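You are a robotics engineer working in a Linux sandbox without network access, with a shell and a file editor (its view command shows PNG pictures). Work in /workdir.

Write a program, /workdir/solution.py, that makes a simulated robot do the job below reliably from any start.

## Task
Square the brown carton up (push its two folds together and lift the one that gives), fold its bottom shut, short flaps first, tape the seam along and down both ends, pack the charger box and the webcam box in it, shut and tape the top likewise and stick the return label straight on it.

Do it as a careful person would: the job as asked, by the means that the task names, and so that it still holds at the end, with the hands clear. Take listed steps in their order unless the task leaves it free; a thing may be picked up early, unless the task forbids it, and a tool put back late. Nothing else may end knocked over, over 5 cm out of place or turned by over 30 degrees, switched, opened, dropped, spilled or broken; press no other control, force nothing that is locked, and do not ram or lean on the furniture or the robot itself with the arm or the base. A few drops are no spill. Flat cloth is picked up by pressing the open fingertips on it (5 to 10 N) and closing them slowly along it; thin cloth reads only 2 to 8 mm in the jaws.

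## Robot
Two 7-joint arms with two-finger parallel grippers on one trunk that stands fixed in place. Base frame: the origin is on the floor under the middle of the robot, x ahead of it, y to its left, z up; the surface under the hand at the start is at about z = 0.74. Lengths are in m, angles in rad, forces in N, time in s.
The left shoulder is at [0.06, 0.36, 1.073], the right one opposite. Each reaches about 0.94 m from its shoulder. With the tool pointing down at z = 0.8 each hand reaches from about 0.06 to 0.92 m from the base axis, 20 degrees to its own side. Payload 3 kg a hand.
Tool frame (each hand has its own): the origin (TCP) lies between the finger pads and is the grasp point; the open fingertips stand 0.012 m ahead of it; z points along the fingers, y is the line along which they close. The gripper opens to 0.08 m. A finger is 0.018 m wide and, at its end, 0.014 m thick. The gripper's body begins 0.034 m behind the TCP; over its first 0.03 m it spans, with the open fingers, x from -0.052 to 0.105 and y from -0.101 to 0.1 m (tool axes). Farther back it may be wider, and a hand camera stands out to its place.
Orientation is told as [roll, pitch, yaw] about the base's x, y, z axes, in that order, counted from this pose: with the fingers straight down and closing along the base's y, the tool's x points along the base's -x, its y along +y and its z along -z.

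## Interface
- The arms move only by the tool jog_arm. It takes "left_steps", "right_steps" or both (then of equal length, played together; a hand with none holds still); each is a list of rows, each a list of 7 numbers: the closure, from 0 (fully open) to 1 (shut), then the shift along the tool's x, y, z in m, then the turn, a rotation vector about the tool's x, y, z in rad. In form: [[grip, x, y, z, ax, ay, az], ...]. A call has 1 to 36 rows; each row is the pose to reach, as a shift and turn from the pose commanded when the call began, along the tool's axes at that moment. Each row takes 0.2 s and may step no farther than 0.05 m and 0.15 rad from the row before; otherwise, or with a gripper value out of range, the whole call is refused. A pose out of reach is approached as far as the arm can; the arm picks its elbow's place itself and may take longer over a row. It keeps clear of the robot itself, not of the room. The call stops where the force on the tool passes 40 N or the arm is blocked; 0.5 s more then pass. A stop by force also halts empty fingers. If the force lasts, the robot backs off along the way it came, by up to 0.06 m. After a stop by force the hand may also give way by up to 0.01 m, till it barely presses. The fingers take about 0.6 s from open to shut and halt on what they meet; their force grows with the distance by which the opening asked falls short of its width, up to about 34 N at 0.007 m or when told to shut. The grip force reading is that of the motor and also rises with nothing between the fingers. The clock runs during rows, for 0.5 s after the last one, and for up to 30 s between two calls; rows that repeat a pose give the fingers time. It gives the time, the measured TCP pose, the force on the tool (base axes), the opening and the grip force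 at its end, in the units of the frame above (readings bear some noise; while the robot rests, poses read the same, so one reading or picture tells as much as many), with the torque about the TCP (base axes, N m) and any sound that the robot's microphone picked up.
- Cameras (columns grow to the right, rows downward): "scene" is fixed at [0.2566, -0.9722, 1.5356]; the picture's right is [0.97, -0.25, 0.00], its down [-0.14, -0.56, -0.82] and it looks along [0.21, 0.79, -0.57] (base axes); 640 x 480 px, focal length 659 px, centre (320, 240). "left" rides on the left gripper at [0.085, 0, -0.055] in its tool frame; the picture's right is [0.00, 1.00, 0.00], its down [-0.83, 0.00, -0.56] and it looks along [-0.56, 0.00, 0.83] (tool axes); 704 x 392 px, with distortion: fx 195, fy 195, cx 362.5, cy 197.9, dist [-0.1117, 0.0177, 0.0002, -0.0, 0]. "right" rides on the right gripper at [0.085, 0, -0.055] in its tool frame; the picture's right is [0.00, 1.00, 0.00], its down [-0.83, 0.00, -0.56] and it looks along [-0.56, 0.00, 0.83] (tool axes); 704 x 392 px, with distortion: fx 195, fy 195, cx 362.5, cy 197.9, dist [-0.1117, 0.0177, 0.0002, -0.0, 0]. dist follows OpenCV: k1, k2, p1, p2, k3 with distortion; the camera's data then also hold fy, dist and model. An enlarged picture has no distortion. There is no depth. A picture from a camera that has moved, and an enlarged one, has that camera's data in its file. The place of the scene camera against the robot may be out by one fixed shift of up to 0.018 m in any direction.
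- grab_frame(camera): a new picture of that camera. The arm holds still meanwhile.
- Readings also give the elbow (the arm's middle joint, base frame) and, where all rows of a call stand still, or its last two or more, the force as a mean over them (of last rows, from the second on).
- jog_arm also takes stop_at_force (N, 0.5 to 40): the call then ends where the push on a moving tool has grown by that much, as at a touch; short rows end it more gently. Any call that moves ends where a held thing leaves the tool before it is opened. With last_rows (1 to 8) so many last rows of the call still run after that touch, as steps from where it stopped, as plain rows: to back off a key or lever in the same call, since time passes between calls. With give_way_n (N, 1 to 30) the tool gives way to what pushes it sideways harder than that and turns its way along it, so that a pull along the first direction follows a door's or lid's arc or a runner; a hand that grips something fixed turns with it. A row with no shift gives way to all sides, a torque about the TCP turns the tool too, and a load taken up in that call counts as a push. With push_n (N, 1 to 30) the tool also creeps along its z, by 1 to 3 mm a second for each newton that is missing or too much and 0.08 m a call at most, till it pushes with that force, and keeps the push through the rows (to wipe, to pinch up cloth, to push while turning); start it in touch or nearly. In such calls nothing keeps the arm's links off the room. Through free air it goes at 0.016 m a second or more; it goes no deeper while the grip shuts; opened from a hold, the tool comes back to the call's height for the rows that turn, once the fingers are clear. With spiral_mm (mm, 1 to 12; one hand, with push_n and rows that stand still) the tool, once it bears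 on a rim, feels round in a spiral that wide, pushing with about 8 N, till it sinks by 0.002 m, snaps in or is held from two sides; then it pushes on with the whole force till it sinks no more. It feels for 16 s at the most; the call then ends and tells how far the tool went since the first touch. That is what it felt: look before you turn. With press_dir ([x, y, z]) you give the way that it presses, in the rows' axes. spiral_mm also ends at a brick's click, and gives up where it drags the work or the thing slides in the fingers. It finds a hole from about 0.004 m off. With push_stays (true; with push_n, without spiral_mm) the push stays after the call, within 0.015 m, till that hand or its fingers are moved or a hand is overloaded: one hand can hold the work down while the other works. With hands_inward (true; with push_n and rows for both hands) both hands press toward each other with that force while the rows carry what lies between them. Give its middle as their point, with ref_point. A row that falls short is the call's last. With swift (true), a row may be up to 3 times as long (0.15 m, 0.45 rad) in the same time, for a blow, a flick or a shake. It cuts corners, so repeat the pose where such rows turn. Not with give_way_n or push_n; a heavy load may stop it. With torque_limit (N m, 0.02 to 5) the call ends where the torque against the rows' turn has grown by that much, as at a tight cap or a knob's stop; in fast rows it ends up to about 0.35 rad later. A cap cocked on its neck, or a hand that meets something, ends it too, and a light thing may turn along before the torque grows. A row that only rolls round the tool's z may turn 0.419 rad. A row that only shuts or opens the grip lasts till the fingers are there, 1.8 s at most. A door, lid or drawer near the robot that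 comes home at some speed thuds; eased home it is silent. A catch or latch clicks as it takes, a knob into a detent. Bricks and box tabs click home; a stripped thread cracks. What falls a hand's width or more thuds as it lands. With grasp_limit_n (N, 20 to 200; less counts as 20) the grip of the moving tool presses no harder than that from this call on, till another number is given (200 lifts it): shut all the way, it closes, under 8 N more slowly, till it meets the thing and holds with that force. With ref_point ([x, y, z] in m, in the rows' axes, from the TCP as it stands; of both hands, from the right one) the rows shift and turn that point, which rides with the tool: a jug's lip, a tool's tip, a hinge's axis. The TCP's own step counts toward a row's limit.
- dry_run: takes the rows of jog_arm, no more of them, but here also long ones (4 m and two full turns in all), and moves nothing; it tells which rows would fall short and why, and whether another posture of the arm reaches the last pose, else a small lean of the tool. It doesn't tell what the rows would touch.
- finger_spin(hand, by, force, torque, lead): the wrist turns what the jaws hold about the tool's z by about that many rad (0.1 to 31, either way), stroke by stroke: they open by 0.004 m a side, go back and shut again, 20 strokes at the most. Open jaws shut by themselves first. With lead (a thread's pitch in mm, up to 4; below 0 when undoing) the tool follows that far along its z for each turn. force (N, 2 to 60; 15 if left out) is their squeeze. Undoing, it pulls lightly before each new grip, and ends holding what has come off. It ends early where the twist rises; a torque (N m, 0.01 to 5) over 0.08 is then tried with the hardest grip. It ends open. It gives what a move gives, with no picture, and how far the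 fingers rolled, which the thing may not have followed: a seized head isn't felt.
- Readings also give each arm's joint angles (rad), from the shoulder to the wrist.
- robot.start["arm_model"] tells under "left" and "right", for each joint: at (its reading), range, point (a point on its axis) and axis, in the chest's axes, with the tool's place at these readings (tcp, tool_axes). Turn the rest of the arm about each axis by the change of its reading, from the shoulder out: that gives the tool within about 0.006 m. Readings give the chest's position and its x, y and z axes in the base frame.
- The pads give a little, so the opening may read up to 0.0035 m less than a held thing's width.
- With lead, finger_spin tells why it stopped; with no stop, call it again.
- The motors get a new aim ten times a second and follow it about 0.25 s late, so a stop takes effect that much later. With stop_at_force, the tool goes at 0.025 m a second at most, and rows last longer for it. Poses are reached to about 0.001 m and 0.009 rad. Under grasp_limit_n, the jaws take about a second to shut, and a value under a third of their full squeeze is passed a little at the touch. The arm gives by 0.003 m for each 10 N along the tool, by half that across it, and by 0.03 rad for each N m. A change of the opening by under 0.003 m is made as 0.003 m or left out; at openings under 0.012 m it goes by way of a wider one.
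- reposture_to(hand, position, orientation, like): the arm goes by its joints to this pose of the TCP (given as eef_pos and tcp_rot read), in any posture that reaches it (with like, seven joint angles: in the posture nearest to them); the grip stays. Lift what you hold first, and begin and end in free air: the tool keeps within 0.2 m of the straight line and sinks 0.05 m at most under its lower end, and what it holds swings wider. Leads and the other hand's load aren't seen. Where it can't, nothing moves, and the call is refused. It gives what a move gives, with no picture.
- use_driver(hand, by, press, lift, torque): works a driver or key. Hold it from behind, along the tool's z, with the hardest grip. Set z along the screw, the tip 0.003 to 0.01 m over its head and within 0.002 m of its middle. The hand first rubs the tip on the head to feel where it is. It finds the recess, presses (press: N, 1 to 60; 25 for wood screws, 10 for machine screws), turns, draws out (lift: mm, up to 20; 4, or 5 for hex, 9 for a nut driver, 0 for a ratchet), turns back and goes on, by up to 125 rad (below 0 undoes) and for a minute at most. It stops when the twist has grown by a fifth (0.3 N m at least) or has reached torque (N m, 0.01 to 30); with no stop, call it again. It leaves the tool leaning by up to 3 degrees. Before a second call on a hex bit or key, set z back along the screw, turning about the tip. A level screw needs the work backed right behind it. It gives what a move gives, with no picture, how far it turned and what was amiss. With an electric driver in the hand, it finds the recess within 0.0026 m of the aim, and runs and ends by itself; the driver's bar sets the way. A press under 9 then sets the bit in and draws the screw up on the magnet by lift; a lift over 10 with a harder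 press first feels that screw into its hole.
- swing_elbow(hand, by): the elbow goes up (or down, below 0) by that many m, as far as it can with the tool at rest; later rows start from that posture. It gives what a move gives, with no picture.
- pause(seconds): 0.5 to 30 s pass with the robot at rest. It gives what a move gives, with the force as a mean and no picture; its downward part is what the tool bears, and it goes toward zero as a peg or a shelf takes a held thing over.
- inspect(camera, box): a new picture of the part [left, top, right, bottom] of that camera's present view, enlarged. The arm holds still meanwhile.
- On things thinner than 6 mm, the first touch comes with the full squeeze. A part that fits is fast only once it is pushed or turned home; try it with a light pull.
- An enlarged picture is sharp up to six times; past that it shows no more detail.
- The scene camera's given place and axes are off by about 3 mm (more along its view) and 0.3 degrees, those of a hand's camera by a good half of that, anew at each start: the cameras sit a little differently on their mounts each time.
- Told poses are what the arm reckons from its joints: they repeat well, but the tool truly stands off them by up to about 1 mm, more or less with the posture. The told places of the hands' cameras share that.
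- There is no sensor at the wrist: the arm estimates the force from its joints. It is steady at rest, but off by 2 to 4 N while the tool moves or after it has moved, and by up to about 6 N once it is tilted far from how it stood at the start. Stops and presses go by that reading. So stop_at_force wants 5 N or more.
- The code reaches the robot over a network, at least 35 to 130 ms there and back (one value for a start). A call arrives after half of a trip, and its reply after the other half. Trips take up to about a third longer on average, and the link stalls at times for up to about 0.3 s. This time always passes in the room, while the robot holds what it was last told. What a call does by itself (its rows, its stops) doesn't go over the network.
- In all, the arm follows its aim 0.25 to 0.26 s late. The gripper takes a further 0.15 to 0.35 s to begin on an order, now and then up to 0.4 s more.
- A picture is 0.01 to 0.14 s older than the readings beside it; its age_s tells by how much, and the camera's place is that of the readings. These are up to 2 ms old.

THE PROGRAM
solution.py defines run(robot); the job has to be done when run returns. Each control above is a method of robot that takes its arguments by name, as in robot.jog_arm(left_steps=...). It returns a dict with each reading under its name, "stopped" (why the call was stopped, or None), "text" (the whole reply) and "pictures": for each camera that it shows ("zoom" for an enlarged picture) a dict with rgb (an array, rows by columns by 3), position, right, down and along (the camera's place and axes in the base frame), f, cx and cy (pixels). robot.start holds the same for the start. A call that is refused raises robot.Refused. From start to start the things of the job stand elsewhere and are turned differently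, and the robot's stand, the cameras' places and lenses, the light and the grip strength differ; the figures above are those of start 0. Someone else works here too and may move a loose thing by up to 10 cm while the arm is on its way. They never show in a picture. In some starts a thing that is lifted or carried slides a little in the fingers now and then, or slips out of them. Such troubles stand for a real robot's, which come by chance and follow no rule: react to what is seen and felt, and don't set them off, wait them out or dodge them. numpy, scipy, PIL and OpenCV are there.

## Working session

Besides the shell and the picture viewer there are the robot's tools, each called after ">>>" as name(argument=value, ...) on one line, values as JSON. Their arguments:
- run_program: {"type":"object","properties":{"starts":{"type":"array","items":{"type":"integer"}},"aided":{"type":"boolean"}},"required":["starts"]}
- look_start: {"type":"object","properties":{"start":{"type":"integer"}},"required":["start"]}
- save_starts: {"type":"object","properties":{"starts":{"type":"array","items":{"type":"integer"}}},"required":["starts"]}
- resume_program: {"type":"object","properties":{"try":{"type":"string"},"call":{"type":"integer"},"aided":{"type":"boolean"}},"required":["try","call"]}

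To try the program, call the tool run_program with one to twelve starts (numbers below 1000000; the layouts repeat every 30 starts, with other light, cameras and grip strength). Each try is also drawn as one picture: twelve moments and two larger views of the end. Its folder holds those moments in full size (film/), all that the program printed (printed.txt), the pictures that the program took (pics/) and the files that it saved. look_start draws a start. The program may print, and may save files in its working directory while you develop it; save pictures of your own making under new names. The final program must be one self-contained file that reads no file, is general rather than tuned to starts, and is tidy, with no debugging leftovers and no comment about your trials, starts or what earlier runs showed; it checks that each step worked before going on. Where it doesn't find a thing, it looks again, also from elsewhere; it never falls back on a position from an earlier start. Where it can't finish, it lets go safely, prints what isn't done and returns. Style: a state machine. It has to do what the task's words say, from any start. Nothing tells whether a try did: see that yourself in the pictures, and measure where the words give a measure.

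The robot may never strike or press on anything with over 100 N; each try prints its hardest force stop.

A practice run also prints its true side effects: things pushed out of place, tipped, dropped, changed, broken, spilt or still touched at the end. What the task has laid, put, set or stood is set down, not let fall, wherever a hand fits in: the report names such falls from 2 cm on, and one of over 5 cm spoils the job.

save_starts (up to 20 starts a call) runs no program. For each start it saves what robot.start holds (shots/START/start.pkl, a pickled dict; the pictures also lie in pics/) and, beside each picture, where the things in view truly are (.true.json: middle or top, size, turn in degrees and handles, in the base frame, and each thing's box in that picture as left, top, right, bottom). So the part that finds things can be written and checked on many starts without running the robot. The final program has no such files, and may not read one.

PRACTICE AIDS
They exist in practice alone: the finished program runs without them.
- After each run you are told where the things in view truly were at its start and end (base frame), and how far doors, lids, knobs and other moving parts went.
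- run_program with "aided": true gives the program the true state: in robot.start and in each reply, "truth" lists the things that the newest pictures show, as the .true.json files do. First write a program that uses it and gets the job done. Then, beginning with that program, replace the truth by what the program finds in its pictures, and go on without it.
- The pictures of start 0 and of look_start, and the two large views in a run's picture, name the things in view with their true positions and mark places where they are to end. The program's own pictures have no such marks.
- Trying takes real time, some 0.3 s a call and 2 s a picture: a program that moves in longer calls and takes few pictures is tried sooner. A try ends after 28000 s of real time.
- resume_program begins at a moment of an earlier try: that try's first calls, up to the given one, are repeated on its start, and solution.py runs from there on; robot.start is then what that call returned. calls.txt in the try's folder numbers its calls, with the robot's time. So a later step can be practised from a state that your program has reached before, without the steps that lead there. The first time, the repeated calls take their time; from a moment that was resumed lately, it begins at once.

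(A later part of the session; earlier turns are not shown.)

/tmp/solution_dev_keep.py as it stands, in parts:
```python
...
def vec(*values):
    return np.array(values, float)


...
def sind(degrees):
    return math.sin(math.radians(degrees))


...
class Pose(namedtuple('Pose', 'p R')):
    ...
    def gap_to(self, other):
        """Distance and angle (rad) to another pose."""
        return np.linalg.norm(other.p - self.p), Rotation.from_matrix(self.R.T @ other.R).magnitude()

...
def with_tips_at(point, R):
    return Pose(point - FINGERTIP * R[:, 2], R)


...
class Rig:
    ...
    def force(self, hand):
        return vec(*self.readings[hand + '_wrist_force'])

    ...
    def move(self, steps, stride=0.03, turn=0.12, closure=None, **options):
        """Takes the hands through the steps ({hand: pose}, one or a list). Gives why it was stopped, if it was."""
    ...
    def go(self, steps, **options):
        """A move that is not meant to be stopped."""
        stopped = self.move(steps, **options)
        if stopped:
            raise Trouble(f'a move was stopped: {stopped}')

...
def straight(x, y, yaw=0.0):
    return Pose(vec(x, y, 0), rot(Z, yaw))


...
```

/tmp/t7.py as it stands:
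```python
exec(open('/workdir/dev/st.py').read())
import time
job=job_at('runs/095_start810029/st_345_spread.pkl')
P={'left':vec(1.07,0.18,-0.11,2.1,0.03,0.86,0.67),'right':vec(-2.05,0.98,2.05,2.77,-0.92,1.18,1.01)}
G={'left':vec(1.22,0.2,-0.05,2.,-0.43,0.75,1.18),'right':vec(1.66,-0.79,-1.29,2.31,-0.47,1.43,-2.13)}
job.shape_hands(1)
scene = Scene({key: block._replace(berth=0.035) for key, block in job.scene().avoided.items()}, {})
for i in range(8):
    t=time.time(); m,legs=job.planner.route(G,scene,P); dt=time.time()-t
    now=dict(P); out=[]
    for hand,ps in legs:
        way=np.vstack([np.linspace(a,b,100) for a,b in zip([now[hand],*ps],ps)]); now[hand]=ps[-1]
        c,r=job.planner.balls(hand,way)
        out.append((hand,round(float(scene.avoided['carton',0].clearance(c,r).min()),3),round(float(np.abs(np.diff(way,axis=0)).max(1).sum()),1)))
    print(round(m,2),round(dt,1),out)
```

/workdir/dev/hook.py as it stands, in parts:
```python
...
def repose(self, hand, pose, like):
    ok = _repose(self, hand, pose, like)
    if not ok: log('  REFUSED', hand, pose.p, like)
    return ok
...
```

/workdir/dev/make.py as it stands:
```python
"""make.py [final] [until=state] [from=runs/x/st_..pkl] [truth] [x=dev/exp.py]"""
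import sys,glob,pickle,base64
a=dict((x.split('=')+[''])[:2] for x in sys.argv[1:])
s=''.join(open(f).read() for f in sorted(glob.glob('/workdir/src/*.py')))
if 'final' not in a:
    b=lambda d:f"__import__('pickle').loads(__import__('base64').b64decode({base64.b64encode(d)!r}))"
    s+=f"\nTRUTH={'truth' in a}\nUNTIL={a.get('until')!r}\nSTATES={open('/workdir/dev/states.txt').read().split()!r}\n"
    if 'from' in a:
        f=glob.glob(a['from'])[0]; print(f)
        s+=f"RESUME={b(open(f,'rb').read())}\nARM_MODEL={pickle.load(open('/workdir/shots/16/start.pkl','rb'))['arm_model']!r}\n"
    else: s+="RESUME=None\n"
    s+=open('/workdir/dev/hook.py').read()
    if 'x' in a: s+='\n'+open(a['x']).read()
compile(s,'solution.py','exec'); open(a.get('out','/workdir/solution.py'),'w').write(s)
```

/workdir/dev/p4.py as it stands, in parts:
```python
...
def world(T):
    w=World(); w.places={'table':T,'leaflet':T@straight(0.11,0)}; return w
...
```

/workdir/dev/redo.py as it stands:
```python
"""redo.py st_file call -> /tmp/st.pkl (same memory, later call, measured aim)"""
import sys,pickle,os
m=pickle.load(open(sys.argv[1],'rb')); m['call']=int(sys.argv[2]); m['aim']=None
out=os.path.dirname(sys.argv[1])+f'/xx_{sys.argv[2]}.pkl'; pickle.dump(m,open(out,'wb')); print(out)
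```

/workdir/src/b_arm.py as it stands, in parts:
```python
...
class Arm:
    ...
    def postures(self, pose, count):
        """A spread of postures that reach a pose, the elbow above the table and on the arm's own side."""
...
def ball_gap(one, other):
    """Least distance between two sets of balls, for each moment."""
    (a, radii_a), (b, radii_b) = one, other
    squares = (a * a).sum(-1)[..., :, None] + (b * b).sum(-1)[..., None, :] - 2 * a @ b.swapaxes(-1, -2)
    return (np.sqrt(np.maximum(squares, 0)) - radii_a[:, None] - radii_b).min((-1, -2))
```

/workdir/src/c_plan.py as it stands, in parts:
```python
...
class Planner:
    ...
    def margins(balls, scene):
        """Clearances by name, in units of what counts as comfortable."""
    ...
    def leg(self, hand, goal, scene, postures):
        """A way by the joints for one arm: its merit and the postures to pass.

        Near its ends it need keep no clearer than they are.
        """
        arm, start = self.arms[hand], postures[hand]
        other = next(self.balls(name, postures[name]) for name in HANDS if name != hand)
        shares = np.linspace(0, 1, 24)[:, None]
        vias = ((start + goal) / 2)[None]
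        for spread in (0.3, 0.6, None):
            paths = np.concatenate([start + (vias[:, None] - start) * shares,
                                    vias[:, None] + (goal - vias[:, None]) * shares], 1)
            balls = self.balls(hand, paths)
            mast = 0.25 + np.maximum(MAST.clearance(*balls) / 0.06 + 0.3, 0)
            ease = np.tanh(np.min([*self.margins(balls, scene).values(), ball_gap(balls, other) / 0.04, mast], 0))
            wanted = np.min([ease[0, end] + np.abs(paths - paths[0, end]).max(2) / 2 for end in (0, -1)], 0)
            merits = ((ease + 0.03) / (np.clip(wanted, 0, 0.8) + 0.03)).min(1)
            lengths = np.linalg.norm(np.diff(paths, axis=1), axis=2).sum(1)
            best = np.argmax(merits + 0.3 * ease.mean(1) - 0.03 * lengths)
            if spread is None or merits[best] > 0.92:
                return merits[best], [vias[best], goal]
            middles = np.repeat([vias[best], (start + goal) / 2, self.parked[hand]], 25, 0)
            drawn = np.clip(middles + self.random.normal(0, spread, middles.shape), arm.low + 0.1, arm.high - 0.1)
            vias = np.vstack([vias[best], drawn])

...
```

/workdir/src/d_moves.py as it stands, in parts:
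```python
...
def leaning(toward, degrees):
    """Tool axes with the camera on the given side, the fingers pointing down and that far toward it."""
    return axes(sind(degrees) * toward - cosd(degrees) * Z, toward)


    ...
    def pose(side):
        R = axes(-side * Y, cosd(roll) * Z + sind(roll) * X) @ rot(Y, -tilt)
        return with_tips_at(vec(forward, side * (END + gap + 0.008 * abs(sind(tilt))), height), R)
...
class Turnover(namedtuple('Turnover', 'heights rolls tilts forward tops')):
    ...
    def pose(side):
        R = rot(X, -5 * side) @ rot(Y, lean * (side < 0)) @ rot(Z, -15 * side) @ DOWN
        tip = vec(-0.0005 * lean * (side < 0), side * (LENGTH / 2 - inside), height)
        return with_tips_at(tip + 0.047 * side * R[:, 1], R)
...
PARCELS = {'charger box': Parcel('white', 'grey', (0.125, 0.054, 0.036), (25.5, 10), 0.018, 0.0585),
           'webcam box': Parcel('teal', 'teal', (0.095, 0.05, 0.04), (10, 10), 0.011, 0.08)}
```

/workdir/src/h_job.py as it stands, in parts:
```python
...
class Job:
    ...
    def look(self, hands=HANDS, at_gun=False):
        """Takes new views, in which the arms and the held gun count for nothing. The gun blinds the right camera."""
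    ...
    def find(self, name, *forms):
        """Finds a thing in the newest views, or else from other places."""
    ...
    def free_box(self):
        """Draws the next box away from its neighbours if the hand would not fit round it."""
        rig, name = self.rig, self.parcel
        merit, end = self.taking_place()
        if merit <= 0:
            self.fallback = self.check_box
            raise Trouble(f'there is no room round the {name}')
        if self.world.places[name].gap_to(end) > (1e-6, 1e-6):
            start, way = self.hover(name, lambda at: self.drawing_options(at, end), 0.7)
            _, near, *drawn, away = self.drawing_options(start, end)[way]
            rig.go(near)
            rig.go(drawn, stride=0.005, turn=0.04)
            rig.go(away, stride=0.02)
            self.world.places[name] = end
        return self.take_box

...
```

```bash
cd /workdir; for r in 095_start810025 095_start810024; do awk '/== free_box/{p=1} /== take_box/{p=0} p' runs/$r/log.txt | grep -v "route\|rep " | cut -c1-150 | head -34; done | head -48
```

```text
[347] == free_box t=613.0
  place[taking_place] 0.40 (array([0.326, 0.078]), 120) 2.1s
  plan (0, 0, 0) 0.76 left joint limit
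  [356] jog L FL[-0.2, -1.8, -0.4] FR[0.1, 0.4, -1.6] w 0.0 0.0  
  [357] jog L FL[-0.3, -2.0, -0.3] FR[0.2, 0.4, -1.5] w 0.024 0.0  
  [358] spy charger box m=1.01 [0.308 0.069] 119.9 ex=[] moved [ 1. -4.] -0.2
  [359] jog L FL[-0.3, -1.2, 0.8] FR[-0.2, 0.2, -2.1] w 0.024 0.0  
  [360] jog L FL[-0.4, -1.6, 0.7] FR[0.4, -0.2, -1.3] w 0.0239 0.0  stopped in row 5 (left hand): the force on the tool passed its limit at 40 N (the 
[360] TROUBLE <run_path>.Trouble: a move was stopped: stopped in row 5 (left hand): the force on the tool passed its limit at 40 N (the readings are f
  [361] jog R FL[-0.3, -1.5, 0.7] FR[0.3, 0.1, -1.4] w 0.024 0.0564  
  [362] jog LR FL[-0.2, -1.5, -0.3] FR[0.2, 2.1, -1.9] w 0.024 0.0564  
[362] == free_box t=636.0
  place[taking_place] 0.43 (array([0.33 , 0.081]), 120) 1.5s
  plan (0, 0, 0) 0.76 left joint limit
  [367] jog L FL[-1.0, -1.9, -0.8] FR[1.1, 2.2, -1.1] w 0.024 0.0564  
  [368] jog L FL[-1.1, -1.7, -0.5] FR[1.0, 2.4, -1.1] w 0.024 0.0564  
  [369] spy charger box m=1.02 [0.308 0.069] 120.1 ex=[] moved [0. 0.] 0.2
  [370] jog L FL[-0.3, -1.0, 0.5] FR[0.1, 2.1, -1.3] w 0.024 0.0564  
  [371] jog L FL[-2.2, 0.6, 5.3] FR[0.3, 0.4, -1.7] w 0.024 0.0564  stopped in row 10 (left hand): the force on the tool passed its limit at 40 N (the
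[371] TROUBLE <run_path>.Trouble: a move was stopped: stopped in row 10 (left hand): the force on the tool passed its limit at 40 N (the readings are 
  [372] jog LR FL[0.2, -1.7, -1.0] FR[1.6, 1.4, -0.8] w 0.024 0.0564  
[372] == free_box t=648.7
  place[taking_place] 0.41 (array([0.329, 0.081]), 120) 1.7s
  plan (0, 0, 0) 0.76 left joint limit
  [377] jog L FL[1.0, -1.4, -0.3] FR[0.6, -0.7, -0.7] w 0.024 0.0564  
  [378] jog L FL[0.8, -1.5, -0.3] FR[0.8, -0.9, -0.7] w 0.024 0.0564  
  [379] spy charger box m=0.86 [0.324 0.077] 119.4 ex=[] moved [ -2. -18.] -0.7
  plan (0, 0, 0) 0.78 left joint limit
  [382] jog L FL[-0.8, -1.8, 0.0] FR[0.4, -0.6, -1.0] w 0.024 0.0564  
  [383] jog L FL[-1.0, -1.6, 0.0] FR[0.2, -0.5, -1.0] w 0.024 0.0564  
  [384] spy charger box m=1.02 [0.324 0.077] 119.6 ex=[] moved [0. 0.] 0.2
  [385] jog L FL[-0.2, -1.7, 0.9] FR[-0.5, 0.9, -1.6] w 0.024 0.0564  
  [386] jog L FL[0.3, -1.3, -0.8] FR[0.6, 1.1, -1.4] w 0.024 0.0564  stopped in row 5 (left hand): the force on the tool passed its limit at 40 N (the
[386] TROUBLE <run_path>.Trouble: a move was stopped: stopped in row 5 (left hand): the force on the tool passed its limit at 40 N (the readings are f
[355] == free_box t=670.6
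  place[taking_place] 0.63 (array([0.322, 0.159]), 94) 0.1s
[385] == free_box t=717.4
  place[taking_place] 0.57 (array([0.523, 0.122]), 143) 0.2s
  plan (0, 0, 45) 0.98 left singularity
  [390] jog L FL[0.5, -0.5, 0.3] FR[-1.5, -0.2, 0.7] w 0.072 0.0  
  [391] jog L FL[0.4, -0.5, 0.3] FR[-1.4, -0.2, 0.5] w 0.0245 0.0  
  [392] spy webcam box m=0.99 [0.538 0.142] 142.4 ex=[] moved [-0.  0.] -1.0
  [393] jog L FL[0.1, 1.0, 1.2] FR[-0.4, -0.4, 0.4] w 0.0245 0.0  
  [394] jog L FL[-1.4, 0.9, 0.3] FR[-0.4, -0.5, 0.5] w 0.0245 0.0  stopped in row 9 (left hand): the force on the tool passed its limit at 40 N (the r
[394] TROUBLE <run_path>.Trouble: a move was stopped: stopped in row 9 (left hand): the force on the tool passed its limit at 40 N (the readings are f
  [395] jog R FL[-1.3, 1.1, -0.2] FR[-0.3, -0.4, 0.4] w 0.0245 0.0559  
  [396] jog LR FL[-1.0, 0.3, -0.9] FR[0.5, 0.1, 0.4] w 0.0245 0.0559  
[396] == free_box t=737.3
```

```bash
cd /workdir; python - <<'E'
import sys; sys.path.insert(0,'dev'); from ed import *
sub('src/c_plan.py','''            ease = np.tanh(np.min([*self.margins(balls, scene).values(), ball_gap(balls, other) / 0.04, mast], 0))
            wanted = np.min([ease[0, end] + np.abs(paths - paths[0, end]).max(2) / 2 for end in (0, -1)], 0)
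            merits = ((ease + 0.03) / (np.clip(wanted, 0, 0.8) + 0.03)).min(1)
''','''            ease = np.tanh([*self.margins(balls, scene).values(), ball_gap(balls, other) / 0.04, mast])
            wanted = np.min([ease[:, :1, [end]] + np.abs(paths - paths[0, end]).max(2) / 2 for end in (0, -1)], 0)
            merits = ((ease + 0.03) / (np.clip(wanted, 0, 0.8) + 0.03)).min((0, 2))
''')
sub('src/c_plan.py','0.3 * ease.mean(1) - 0.03','0.3 * ease.min(0).mean(1) - 0.03')
sub('src/c_plan.py','Near its ends it need keep no clearer than they are.','Near its ends it need keep no clearer of a thing than they do.')
E
python dev/make.py; OMP_NUM_THREADS=1 python /tmp/t7.py
cat > dev/exp.py <<'E'
def experiment(job):
    rig = job.rig; name = job.parcel; box = PARCELS[name]
    job.look(['left']); job.find(name)
    home = job.world.places[name]
    def at(place, up, lean=0): return {'left': place @ with_tips_at(vec(0, 0, box.size[2] + 0.008 * sind(abs(lean)) + up), leaning(X, lean))}
    def trial(tag, k, closure=0.7, depth=-0.002, down=0.005, stride=0.005, lean=0, **kw):
        start = job.world.places[name]; end = home @ straight(0, -0.03 * (k % 2 == 0))
        rig.go([at(start, 0.015, lean)] * 3, closure=closure)
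        rig.go(at(start, 0.004, lean), stride=0.005)
        s1 = rig.move(at(start, depth, lean), stride=down); f1 = rig.force('left')
        s2 = None if s1 else rig.move(at(end, depth, lean), stride=stride, turn=0.04, **kw); f2 = rig.force('left'); z = rig.pose('left').p[2]
        rig.aim['left'] = rig.aim['left'] if not kw else rig.pose('left')
        rig.go(at(end, 0.12)); rig.repose('left', rig.aim['left'], rig.postures['left'])
        job.look(['left']); got = job.find(name)
        print(tag, str(s1)[:17], f1.round(0), str(s2)[:17], f2.round(0), round(z, 4), 'miss', round(1000 * got.gap_to(end)[0]), 'of', round(1000 * start.gap_to(end)[0]))
    rig.go(at(home, 0.12))
    k = 0
    for tag, kw in [('now', {}), ('slow', dict(down=0.001, stride=0.002)), ('shallow', dict(down=0.001, depth=-0.0005)),
                    ('push', dict(depth=0.001, push_n=6)), ('shut', dict(closure=1)), ('lean', dict(lean=20))]:
        for _ in range(4):
            trial(tag, k, **kw); k += 1
E
python dev/redo.py runs/095_start810025/st_347_free_box.pkl 358; python dev/make.py from='runs/095_start810025/xx_358.pkl' x=dev/exp.py
```

```text
0.93 1.3 [('right', 0.034, 4.4), ('left', 0.038, 0.5)]
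0.91 1.2 [('right', 0.031, 5.3), ('left', 0.038, 0.5)]
0.98 0.5 [('left', 0.038, 0.5), ('right', 0.037, 4.7)]
0.95 0.5 [('left', 0.038, 0.5), ('right', 0.035, 5.0)]
0.82 0.6 [('left', 0.038, 0.5), ('right', 0.027, 4.5)]
1.0 0.6 [('left', 0.038, 0.5), ('right', 0.037, 4.0)]
0.89 1.1 [('right', 0.029, 4.2), ('left', 0.038, 0.5)]
0.98 0.6 [('left', 0.038, 0.5), ('right', 0.037, 4.7)]
runs/095_start810025/xx_358.pkl
runs/095_start810025/xx_358.pkl
```

>>> resume_program(try="runs/095_start810025", call=358)

```text
start 810025: the program ran to its end; ended at 831 s after 170 calls; force stops 11, the hardest at 40 N; side effects: none; picture: runs/098_start810025/film.png
truly, at the start (base frame, m): brown carton middle [0.37, -0.183, 0.742], turned -82.0 degrees; charger box middle [0.311, 0.069, 0.758], turned 120.0 degrees; brown carton inside top [0.325, -0.189, 0.818], turned -82.0 degrees; webcam box middle [0.489, 0.053, 0.76], turned 167.0 degrees; return label middle [0.649, 0.082, 0.815], turned -91.0 degrees; brown carton back top flap middle [0.478, -0.319, 0.751], turned to 0.0 degrees (shut 90.0, open 0.0); carton leaflet middle [0.675, -0.225, 0.882], turned -95.0 degrees; brown carton right top flap middle [0.479, -0.354, 0.744], turned to -0.0 degrees (shut 90.0, open 0.0); brown carton back wall middle [0.39, -0.331, 0.751], turned to 178.0 degrees (shut 90.0, open 0.0); brown carton right wall middle [0.395, -0.366, 0.744], turned to 2.0 degrees (shut 90.0, open 0.0); label feeder middle [0.675, 0.081, 0.777], turned -91.0 degrees; brown carton front top flap middle [0.458, -0.171, 0.742], turned to 0.0 degrees (shut 90.0, open 0.0); red tape gun middle [0.466, -0.536, 0.769], turned 0.0 degrees; brown carton left top flap middle [0.449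, -0.136, 0.748], turned to 0.0 degrees (shut 90.0, open 0.0); brown carton back bottom flap middle [0.302, -0.343, 0.751], turned to 0.0 degrees (shut 90.0, open 0.0); brown carton right bottom flap middle [0.311, -0.377, 0.744], turned to -0.0 degrees (shut 90.0, open 0.0)
truly, at the end (base frame, m): brown carton middle [0.429, -0.185, 0.792], turned -101.0 degrees; charger box middle [0.315, 0.069, 0.758], turned 120.0 degrees; brown carton inside top [0.353, -0.171, 0.748], turned -101.0 degrees; webcam box middle [0.489, 0.053, 0.76], turned 167.0 degrees; return label middle [0.649, 0.082, 0.815], turned -91.0 degrees; brown carton left top flap middle [0.373, -0.064, 0.877], turned to -0.2 degrees (shut 90.0, open 0.0); brown carton left wall middle [0.373, -0.064, 0.792], turned to 87.4 degrees (shut 90.0, open 0.0); brown carton back top flap middle [0.247, -0.157, 0.867], turned to -51.0 degrees (shut 90.0, open 0.0); brown carton left bottom flap middle [0.368, -0.102, 0.746], turned to 89.9 degrees (shut 90.0, open 0.0); brown carton back wall middle [0.277, -0.163, 0.792], turned to 92.6 degrees (shut 90.0, open 0.0); brown carton back bottom flap middle [0.314, -0.17, 0.742], turned to 90.1 degrees (shut 90.0, open 0.0); brown carton front top flap middle [0.458, -0.191, 0.867], turned to -50.5 degrees (shut 90.0, open 0.0); brown carton front bottom flap middle [0.391, -0.178, 0.742], turned to 90.2 degrees (shut 90.0, open 0.0); brown carton right top flap middle [0.332, -0.284, 0.877], turned to -0.1 degrees (shut 90.0, open 0.0); brown carton right wall middle [0.332, -0.284, 0.792], turned to 87.4 degrees (shut 90.0, open 0.0); label feeder middle [0.675, 0.081, 0.777], turned -91.0 degrees
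truly, parts that move: brown carton back top flap turns from 90 (shut) to 0 (open) degrees: 0 at the start, -88.4 to 1.7 on the way, -51 at the end; brown carton right top flap turns from 90 (shut) to 0 (open) degrees: -0 at the start, -0.1 to -0 on the way, -0.1 at the end; brown carton back wall turns from 90 (shut) to 0 (open) degrees: 178 at the start, 47.5 to 178 on the way, 92.6 at the end; brown carton right wall turns from 90 (shut) to 0 (open) degrees: 2 at the start, 2 to 132.5 on the way, 87.4 at the end; brown carton front top flap turns from 90 (shut) to 0 (open) degrees: 0 at the start, -87.6 to 1.4 on the way, -50.5 at the end; brown carton left top flap turns from 90 (shut) to 0 (open) degrees: 0 at the start, -0.2 to 0 on the way, -0.2 at the end; brown carton back bottom flap turns from 90 (shut) to 0 (open) degrees: 0 at the start, -1.5 to 90.4 on the way, 90.1 at the end; brown carton right bottom flap turns from 90 (shut) to 0 (open) degrees: -0 at the start, -0.3 to 156.1 on the way, 91.9 at the end
 7.] stopped in row 5  [ 0. -1.  1.] 0.7886 miss 9 of 20
385 STOP stopped in row 4 (left hand): the force on the tool passed its limit a
now None [-0.  1.  9.] stopped in row 4  [-1. -2. -0.] 0.7886 miss 14 of 21
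slow None [-2. -1.  6.] None [-2. -5.  8.] 0.7886 miss 3 of 16
402 None charger box moved [-1. 26.] 0.85
slow None [-1.  1.  6.] None [ 3. -0.  7.] 0.7885 miss 2 of 27
409 None charger box moved [  1. -27.] 0.86
slow None [-1. -1.  7.] None [-3. -6. 10.] 0.7885 miss 2 of 29
416 None charger box moved [-1. 28.] 0.84
slow None [-2.  0.  6.] None [3. 1. 7.] 0.7884 miss 2 of 28
420 STOP stopped in row 4 (left hand): the force on the tool passed its limit a
shallow None [ 1. -1.  4.] stopped in row 4  [-0. -2.  1.] 0.7883 miss 29 of 29
shallow None [-1. -2.  3.] None [ 1. -2.  4.] 0.7885 miss 2 of 2
434 STOP stopped in row 5 (left hand): the force on the tool passed its limit a
shallow None [-1. -0.  4.] stopped in row 5  [-2. -2.  0.] 0.7886 miss 27 of 28
shallow None [-1. -1.  4.] None [ 0. -1.  2.] 0.7883 miss 2 of 3
448 STOP stopped in row 6 (left hand): the force on the tool passed its limit a
push None [-0. -1.  1.] stopped in row 6  [-1. -1.  4.] 0.7885 miss 9 of 29
455 STOP stopped in row 5 (left hand): the force on the tool passed its limit a
push None [-0. -1.  1.] stopped in row 5  [-1. -1.  0.] 0.7884 miss 9 of 21
462 STOP stopped in row 5 (left hand): the force on the tool passed its limit a
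push None [-0. -2.  0.] stopped in row 5  [ 0. -1.  0.] 0.7885 miss 9 of 21
469 STOP stopped in row 5 (left hand): the force on the tool passed its limit a
push None [-0. -1.  1.] stopped in row 5  [-1. -2.  0.] 0.7887 miss 13 of 21
476 STOP stopped in row 3 (left hand): the force on the tool passed its limit a
shut None [-2.  1. 11.] stopped in row 3  [-1. -1.  2.] 0.7886 miss 17 of 17
shut None [-1.  0.  9.] None [ 1. -2.  7.] 0.7886 miss 0 of 13
493 None charger box moved [ -2. -28.] 0.87
shut None [-0.  1. 10.] None [-4. -4. 10.] 0.7884 miss 3 of 30
497 STOP stopped in row 3 (left hand): the force on the tool passed its limit a
shut None [-1.  0.  8.] stopped in row 3  [ 1. -2.  0.] 0.7885 miss 27 of 28
lean None [-1.  1. 10.] None [-2. -5.  9.] 0.7907 miss 4 of 4
514 None charger box moved [ 0. 25.] 0.86
lean None [-2.  1. 10.] None [4. 2. 9.] 0.7907 miss 3 of 27
521 None charger box moved [ -0. -22.] 0.86
lean None [-2.  4. 13.] None [-3. -3. 10.] 0.7909 miss 7 of 28
lean None [-1.  3. 11.] None [ 2. -1.  3.] 0.7908 miss 6 of 24
end 528 None 81s
```

```bash
cd /workdir; grep -v STOP runs/098*/printed.txt | cut -c1-140
```

```text
now None [-2. -0.  9.] stopped in row 5  [-0. -3. -0.] 0.7885 miss 16 of 30
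now None [-1.  0.  7.] None [4. 1. 8.] 0.7885 miss 10 of 15
now None [-2.  0.  7.] stopped in row 5  [ 0. -1.  1.] 0.7886 miss 9 of 20
now None [-0.  1.  9.] stopped in row 4  [-1. -2. -0.] 0.7886 miss 14 of 21
slow None [-2. -1.  6.] None [-2. -5.  8.] 0.7886 miss 3 of 16
402 None charger box moved [-1. 26.] 0.85
slow None [-1.  1.  6.] None [ 3. -0.  7.] 0.7885 miss 2 of 27
409 None charger box moved [  1. -27.] 0.86
slow None [-1. -1.  7.] None [-3. -6. 10.] 0.7885 miss 2 of 29
416 None charger box moved [-1. 28.] 0.84
slow None [-2.  0.  6.] None [3. 1. 7.] 0.7884 miss 2 of 28
shallow None [ 1. -1.  4.] stopped in row 4  [-0. -2.  1.] 0.7883 miss 29 of 29
shallow None [-1. -2.  3.] None [ 1. -2.  4.] 0.7885 miss 2 of 2
shallow None [-1. -0.  4.] stopped in row 5  [-2. -2.  0.] 0.7886 miss 27 of 28
shallow None [-1. -1.  4.] None [ 0. -1.  2.] 0.7883 miss 2 of 3
push None [-0. -1.  1.] stopped in row 6  [-1. -1.  4.] 0.7885 miss 9 of 29
push None [-0. -1.  1.] stopped in row 5  [-1. -1.  0.] 0.7884 miss 9 of 21
push None [-0. -2.  0.] stopped in row 5  [ 0. -1.  0.] 0.7885 miss 9 of 21
push None [-0. -1.  1.] stopped in row 5  [-1. -2.  0.] 0.7887 miss 13 of 21
shut None [-2.  1. 11.] stopped in row 3  [-1. -1.  2.] 0.7886 miss 17 of 17
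shut None [-1.  0.  9.] None [ 1. -2.  7.] 0.7886 miss 0 of 13
493 None charger box moved [ -2. -28.] 0.87
shut None [-0.  1. 10.] None [-4. -4. 10.] 0.7884 miss 3 of 30
shut None [-1.  0.  8.] stopped in row 3  [ 1. -2.  0.] 0.7885 miss 27 of 28
lean None [-1.  1. 10.] None [-2. -5.  9.] 0.7907 miss 4 of 4
514 None charger box moved [ 0. 25.] 0.86
lean None [-2.  1. 10.] None [4. 2. 9.] 0.7907 miss 3 of 27
521 None charger box moved [ -0. -22.] 0.86
lean None [-2.  4. 13.] None [-3. -3. 10.] 0.7909 miss 7 of 28
lean None [-1.  3. 11.] None [ 2. -1.  3.] 0.7908 miss 6 of 24
end 528 None 81s
```

```bash
cd /workdir; python - <<'E'
import sys; sys.path.insert(0,'dev'); from ed import *
sub('src/h_job.py','rig.go(drawn, stride=0.005, turn=0.04)','rig.go(drawn, stride=0.002, turn=0.03)')
s=open('dev/exp.py').read()
s=s.replace("end = home @ straight(0, -0.03 * (k % 2 == 0))","end = home @ straight(*[(0, -0.04, 0), (0.02, -0.02, 20), (-0.01, -0.04, -20), (0, 0, 0)][k % 4])")
s=s[:s.index("    for tag, kw in")]+'''    for tag, kw in [('slow', dict(down=0.002, stride=0.002))] * 4 + [('lean', dict(down=0.002, stride=0.002, lean=25))]:
        for _ in range(4):
            trial(tag, k, **kw); k += 1
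'''
s=s.replace("turn=0.04","turn=0.03").replace("rig.go([at(start, 0.015, lean)] * 3","rig.go(at(start, 0.05, lean)); rig.go([at(start, 0.015, lean)] * 3")
open('dev/exp.py','w').write(s)
E
python dev/make.py from='runs/095_start810025/xx_358.pkl' x=dev/exp.py
```

```text
runs/095_start810025/xx_358.pkl
```

>>> resume_program(try="runs/095_start810025", call=358)

```text
start 810025: the program ran to its end; ended at 850 s after 162 calls; force stops 3, the hardest at 40 N; side effects: none; picture: runs/099_start810025/film.png
truly, at the start (base frame, m): brown carton middle [0.37, -0.183, 0.742], turned -82.0 degrees; charger box middle [0.311, 0.069, 0.758], turned 120.0 degrees; brown carton inside top [0.325, -0.189, 0.818], turned -82.0 degrees; webcam box middle [0.489, 0.053, 0.76], turned 167.0 degrees; return label middle [0.649, 0.082, 0.815], turned -91.0 degrees; brown carton back top flap middle [0.478, -0.319, 0.751], turned to 0.0 degrees (shut 90.0, open 0.0); carton leaflet middle [0.675, -0.225, 0.882], turned -95.0 degrees; brown carton right top flap middle [0.479, -0.354, 0.744], turned to -0.0 degrees (shut 90.0, open 0.0); brown carton back wall middle [0.39, -0.331, 0.751], turned to 178.0 degrees (shut 90.0, open 0.0); brown carton right wall middle [0.395, -0.366, 0.744], turned to 2.0 degrees (shut 90.0, open 0.0); label feeder middle [0.675, 0.081, 0.777], turned -91.0 degrees; brown carton front top flap middle [0.458, -0.171, 0.742], turned to 0.0 degrees (shut 90.0, open 0.0); red tape gun middle [0.466, -0.536, 0.769], turned 0.0 degrees; brown carton left top flap middle [0.449, -0.136, 0.748], turned to 0.0 degrees (shut 90.0, open 0.0); brown carton back bottom flap middle [0.302, -0.343, 0.751], turned to 0.0 degrees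 (shut 90.0, open 0.0); brown carton right bottom flap middle [0.311, -0.377, 0.744], turned to -0.0 degrees (shut 90.0, open 0.0)
truly, at the end (base frame, m): brown carton middle [0.429, -0.185, 0.792], turned -101.0 degrees; charger box middle [0.311, 0.068, 0.758], turned 120.0 degrees; brown carton inside top [0.353, -0.171, 0.748], turned -101.0 degrees; webcam box middle [0.489, 0.053, 0.76], turned 167.0 degrees; return label middle [0.649, 0.082, 0.815], turned -91.0 degrees; brown carton left top flap middle [0.373, -0.064, 0.877], turned to -0.2 degrees (shut 90.0, open 0.0); brown carton left wall middle [0.373, -0.064, 0.792], turned to 87.4 degrees (shut 90.0, open 0.0); brown carton back top flap middle [0.247, -0.157, 0.867], turned to -51.0 degrees (shut 90.0, open 0.0); brown carton left bottom flap middle [0.368, -0.102, 0.746], turned to 89.9 degrees (shut 90.0, open 0.0); brown carton back wall middle [0.277, -0.163, 0.792], turned to 92.6 degrees (shut 90.0, open 0.0); brown carton back bottom flap middle [0.314, -0.17, 0.742], turned to 90.1 degrees (shut 90.0, open 0.0); brown carton front top flap middle [0.458, -0.191, 0.867], turned to -50.5 degrees (shut 90.0, open 0.0); brown carton front bottom flap middle [0.391, -0.178, 0.742], turned to 90.2 degrees (shut 90.0, open 0.0); brown carton right top flap middle [0.332, -0.284, 0.877], turned to -0.1 degrees (shut 90.0, open 0.0); brown carton right wall middle [0.332, -0.284, 0.792], turned to 87.4 degrees (shut 90.0, open 0.0); label feeder middle [0.675, 0.081, 0.777], turned -91.0 degrees
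truly, parts that move: brown carton back top flap turns from 90 (shut) to 0 (open) degrees: 0 at the start, -51 to 0 on the way, -51 at the end; brown carton right top flap turns from 90 (shut) to 0 (open) degrees: -0 at the start, -0.1 to -0 on the way, -0.1 at the end; brown carton back wall turns from 90 (shut) to 0 (open) degrees: 178 at the start, 92.6 to 178 on the way, 92.6 at the end; brown carton right wall turns from 90 (shut) to 0 (open) degrees: 2 at the start, 2 to 87.4 on the way, 87.4 at the end; brown carton front top flap turns from 90 (shut) to 0 (open) degrees: 0 at the start, -50.5 to 0 on the way, -50.5 at the end; brown carton left top flap turns from 90 (shut) to 0 (open) degrees: 0 at the start, -0.2 to 0 on the way, -0.2 at the end; brown carton back bottom flap turns from 90 (shut) to 0 (open) degrees: 0 at the start, 0 to 90.1 on the way, 90.1 at the end; brown carton right bottom flap turns from 90 (shut) to 0 (open) degrees: -0 at the start, -0 to 91.9 on the way, 91.9 at the end
368 None charger box moved [ -1. -39.] 0.86
slow None [-2.  0.  9.] None [-4. -3.  8.] 0.7886 miss 1 of 40
slow None [-2.  0.  7.] None [ 4. -2.  7.] 0.7884 miss 16 of 28
381 STOP stopped in row 5 (left hand): the force on the tool passed its limit a
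slow None [-2.  0.  8.] stopped in row 5  [ 0. -1.  1.] 0.7884 miss 21 of 21
392 None charger box moved [-9. 29.] 0.84
slow None [-2. -0.  8.] None [ 1.  1. 10.] 0.7885 miss 4 of 34
400 None charger box moved [  1. -35.] 0.86
slow None [-2.  0.  7.] None [-3. -4.  8.] 0.7883 miss 2 of 36
slow None [-1. -1.  8.] None [ 3. -3.  6.] 0.7886 miss 15 of 28
413 STOP stopped in row 3 (left hand): the force on the tool passed its limit a
slow None [-1.  1.  9.] stopped in row 3  [ 0. -1.  0.] 0.7886 miss 22 of 22
424 None charger box moved [-11.  28.] 0.84
slow None [-0.  0.  9.] None [2. 0. 8.] 0.7884 miss 4 of 32
432 None charger box moved [  1. -36.] 0.86
slow None [-1.  0.  9.] None [-5. -4.  9.] 0.7885 miss 1 of 37
slow None [-1. -0.  7.] None [ 4. -3.  8.] 0.7887 miss 13 of 28
445 STOP stopped in row 3 (left hand): the force on the tool passed its limit a
slow None [-1.  2.  7.] stopped in row 3  [-1. -1. -0.] 0.7885 miss 24 of 23
456 None charger box moved [-11.  29.] 0.84
slow None [-1. -1.  7.] None [4. 2. 9.] 0.7885 miss 3 of 32
464 None charger box moved [  0. -37.] 0.86
slow None [-1.  0.  8.] None [-4. -5.  9.] 0.7885 miss 1 of 38
slow None [-3.  2. 10.] None [ 2. -2.  9.] 0.7885 miss 14 of 28
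slow None [-2.  1.  6.] None [-2.  3. 11.] 0.7885 miss 9 of 23
488 None charger box moved [ 0. 29.] 0.84
slow None [-1.  1.  9.] None [ 4. -1. 11.] 0.7885 miss 5 of 34
496 None charger box moved [  0. -22.] 0.88
lean None [-2.  2. 10.] None [-5. -5.  8.] 0.7912 miss 13 of 35
lean None [-2.  2. 11.] None [ 2. -5.  8.] 0.7913 miss 15 of 23
lean None [-3.  2. 12.] None [-3.  2. 11.] 0.7911 miss 12 of 21
520 None charger box moved [-2. 32.] 0.85
lean None [-3.  2. 11.] None [ 4. -1.  8.] 0.791 miss 2 of 32
end 520 None 81s
```

```bash
cd /workdir; python dev/make.py
```

```text
(no output)
```

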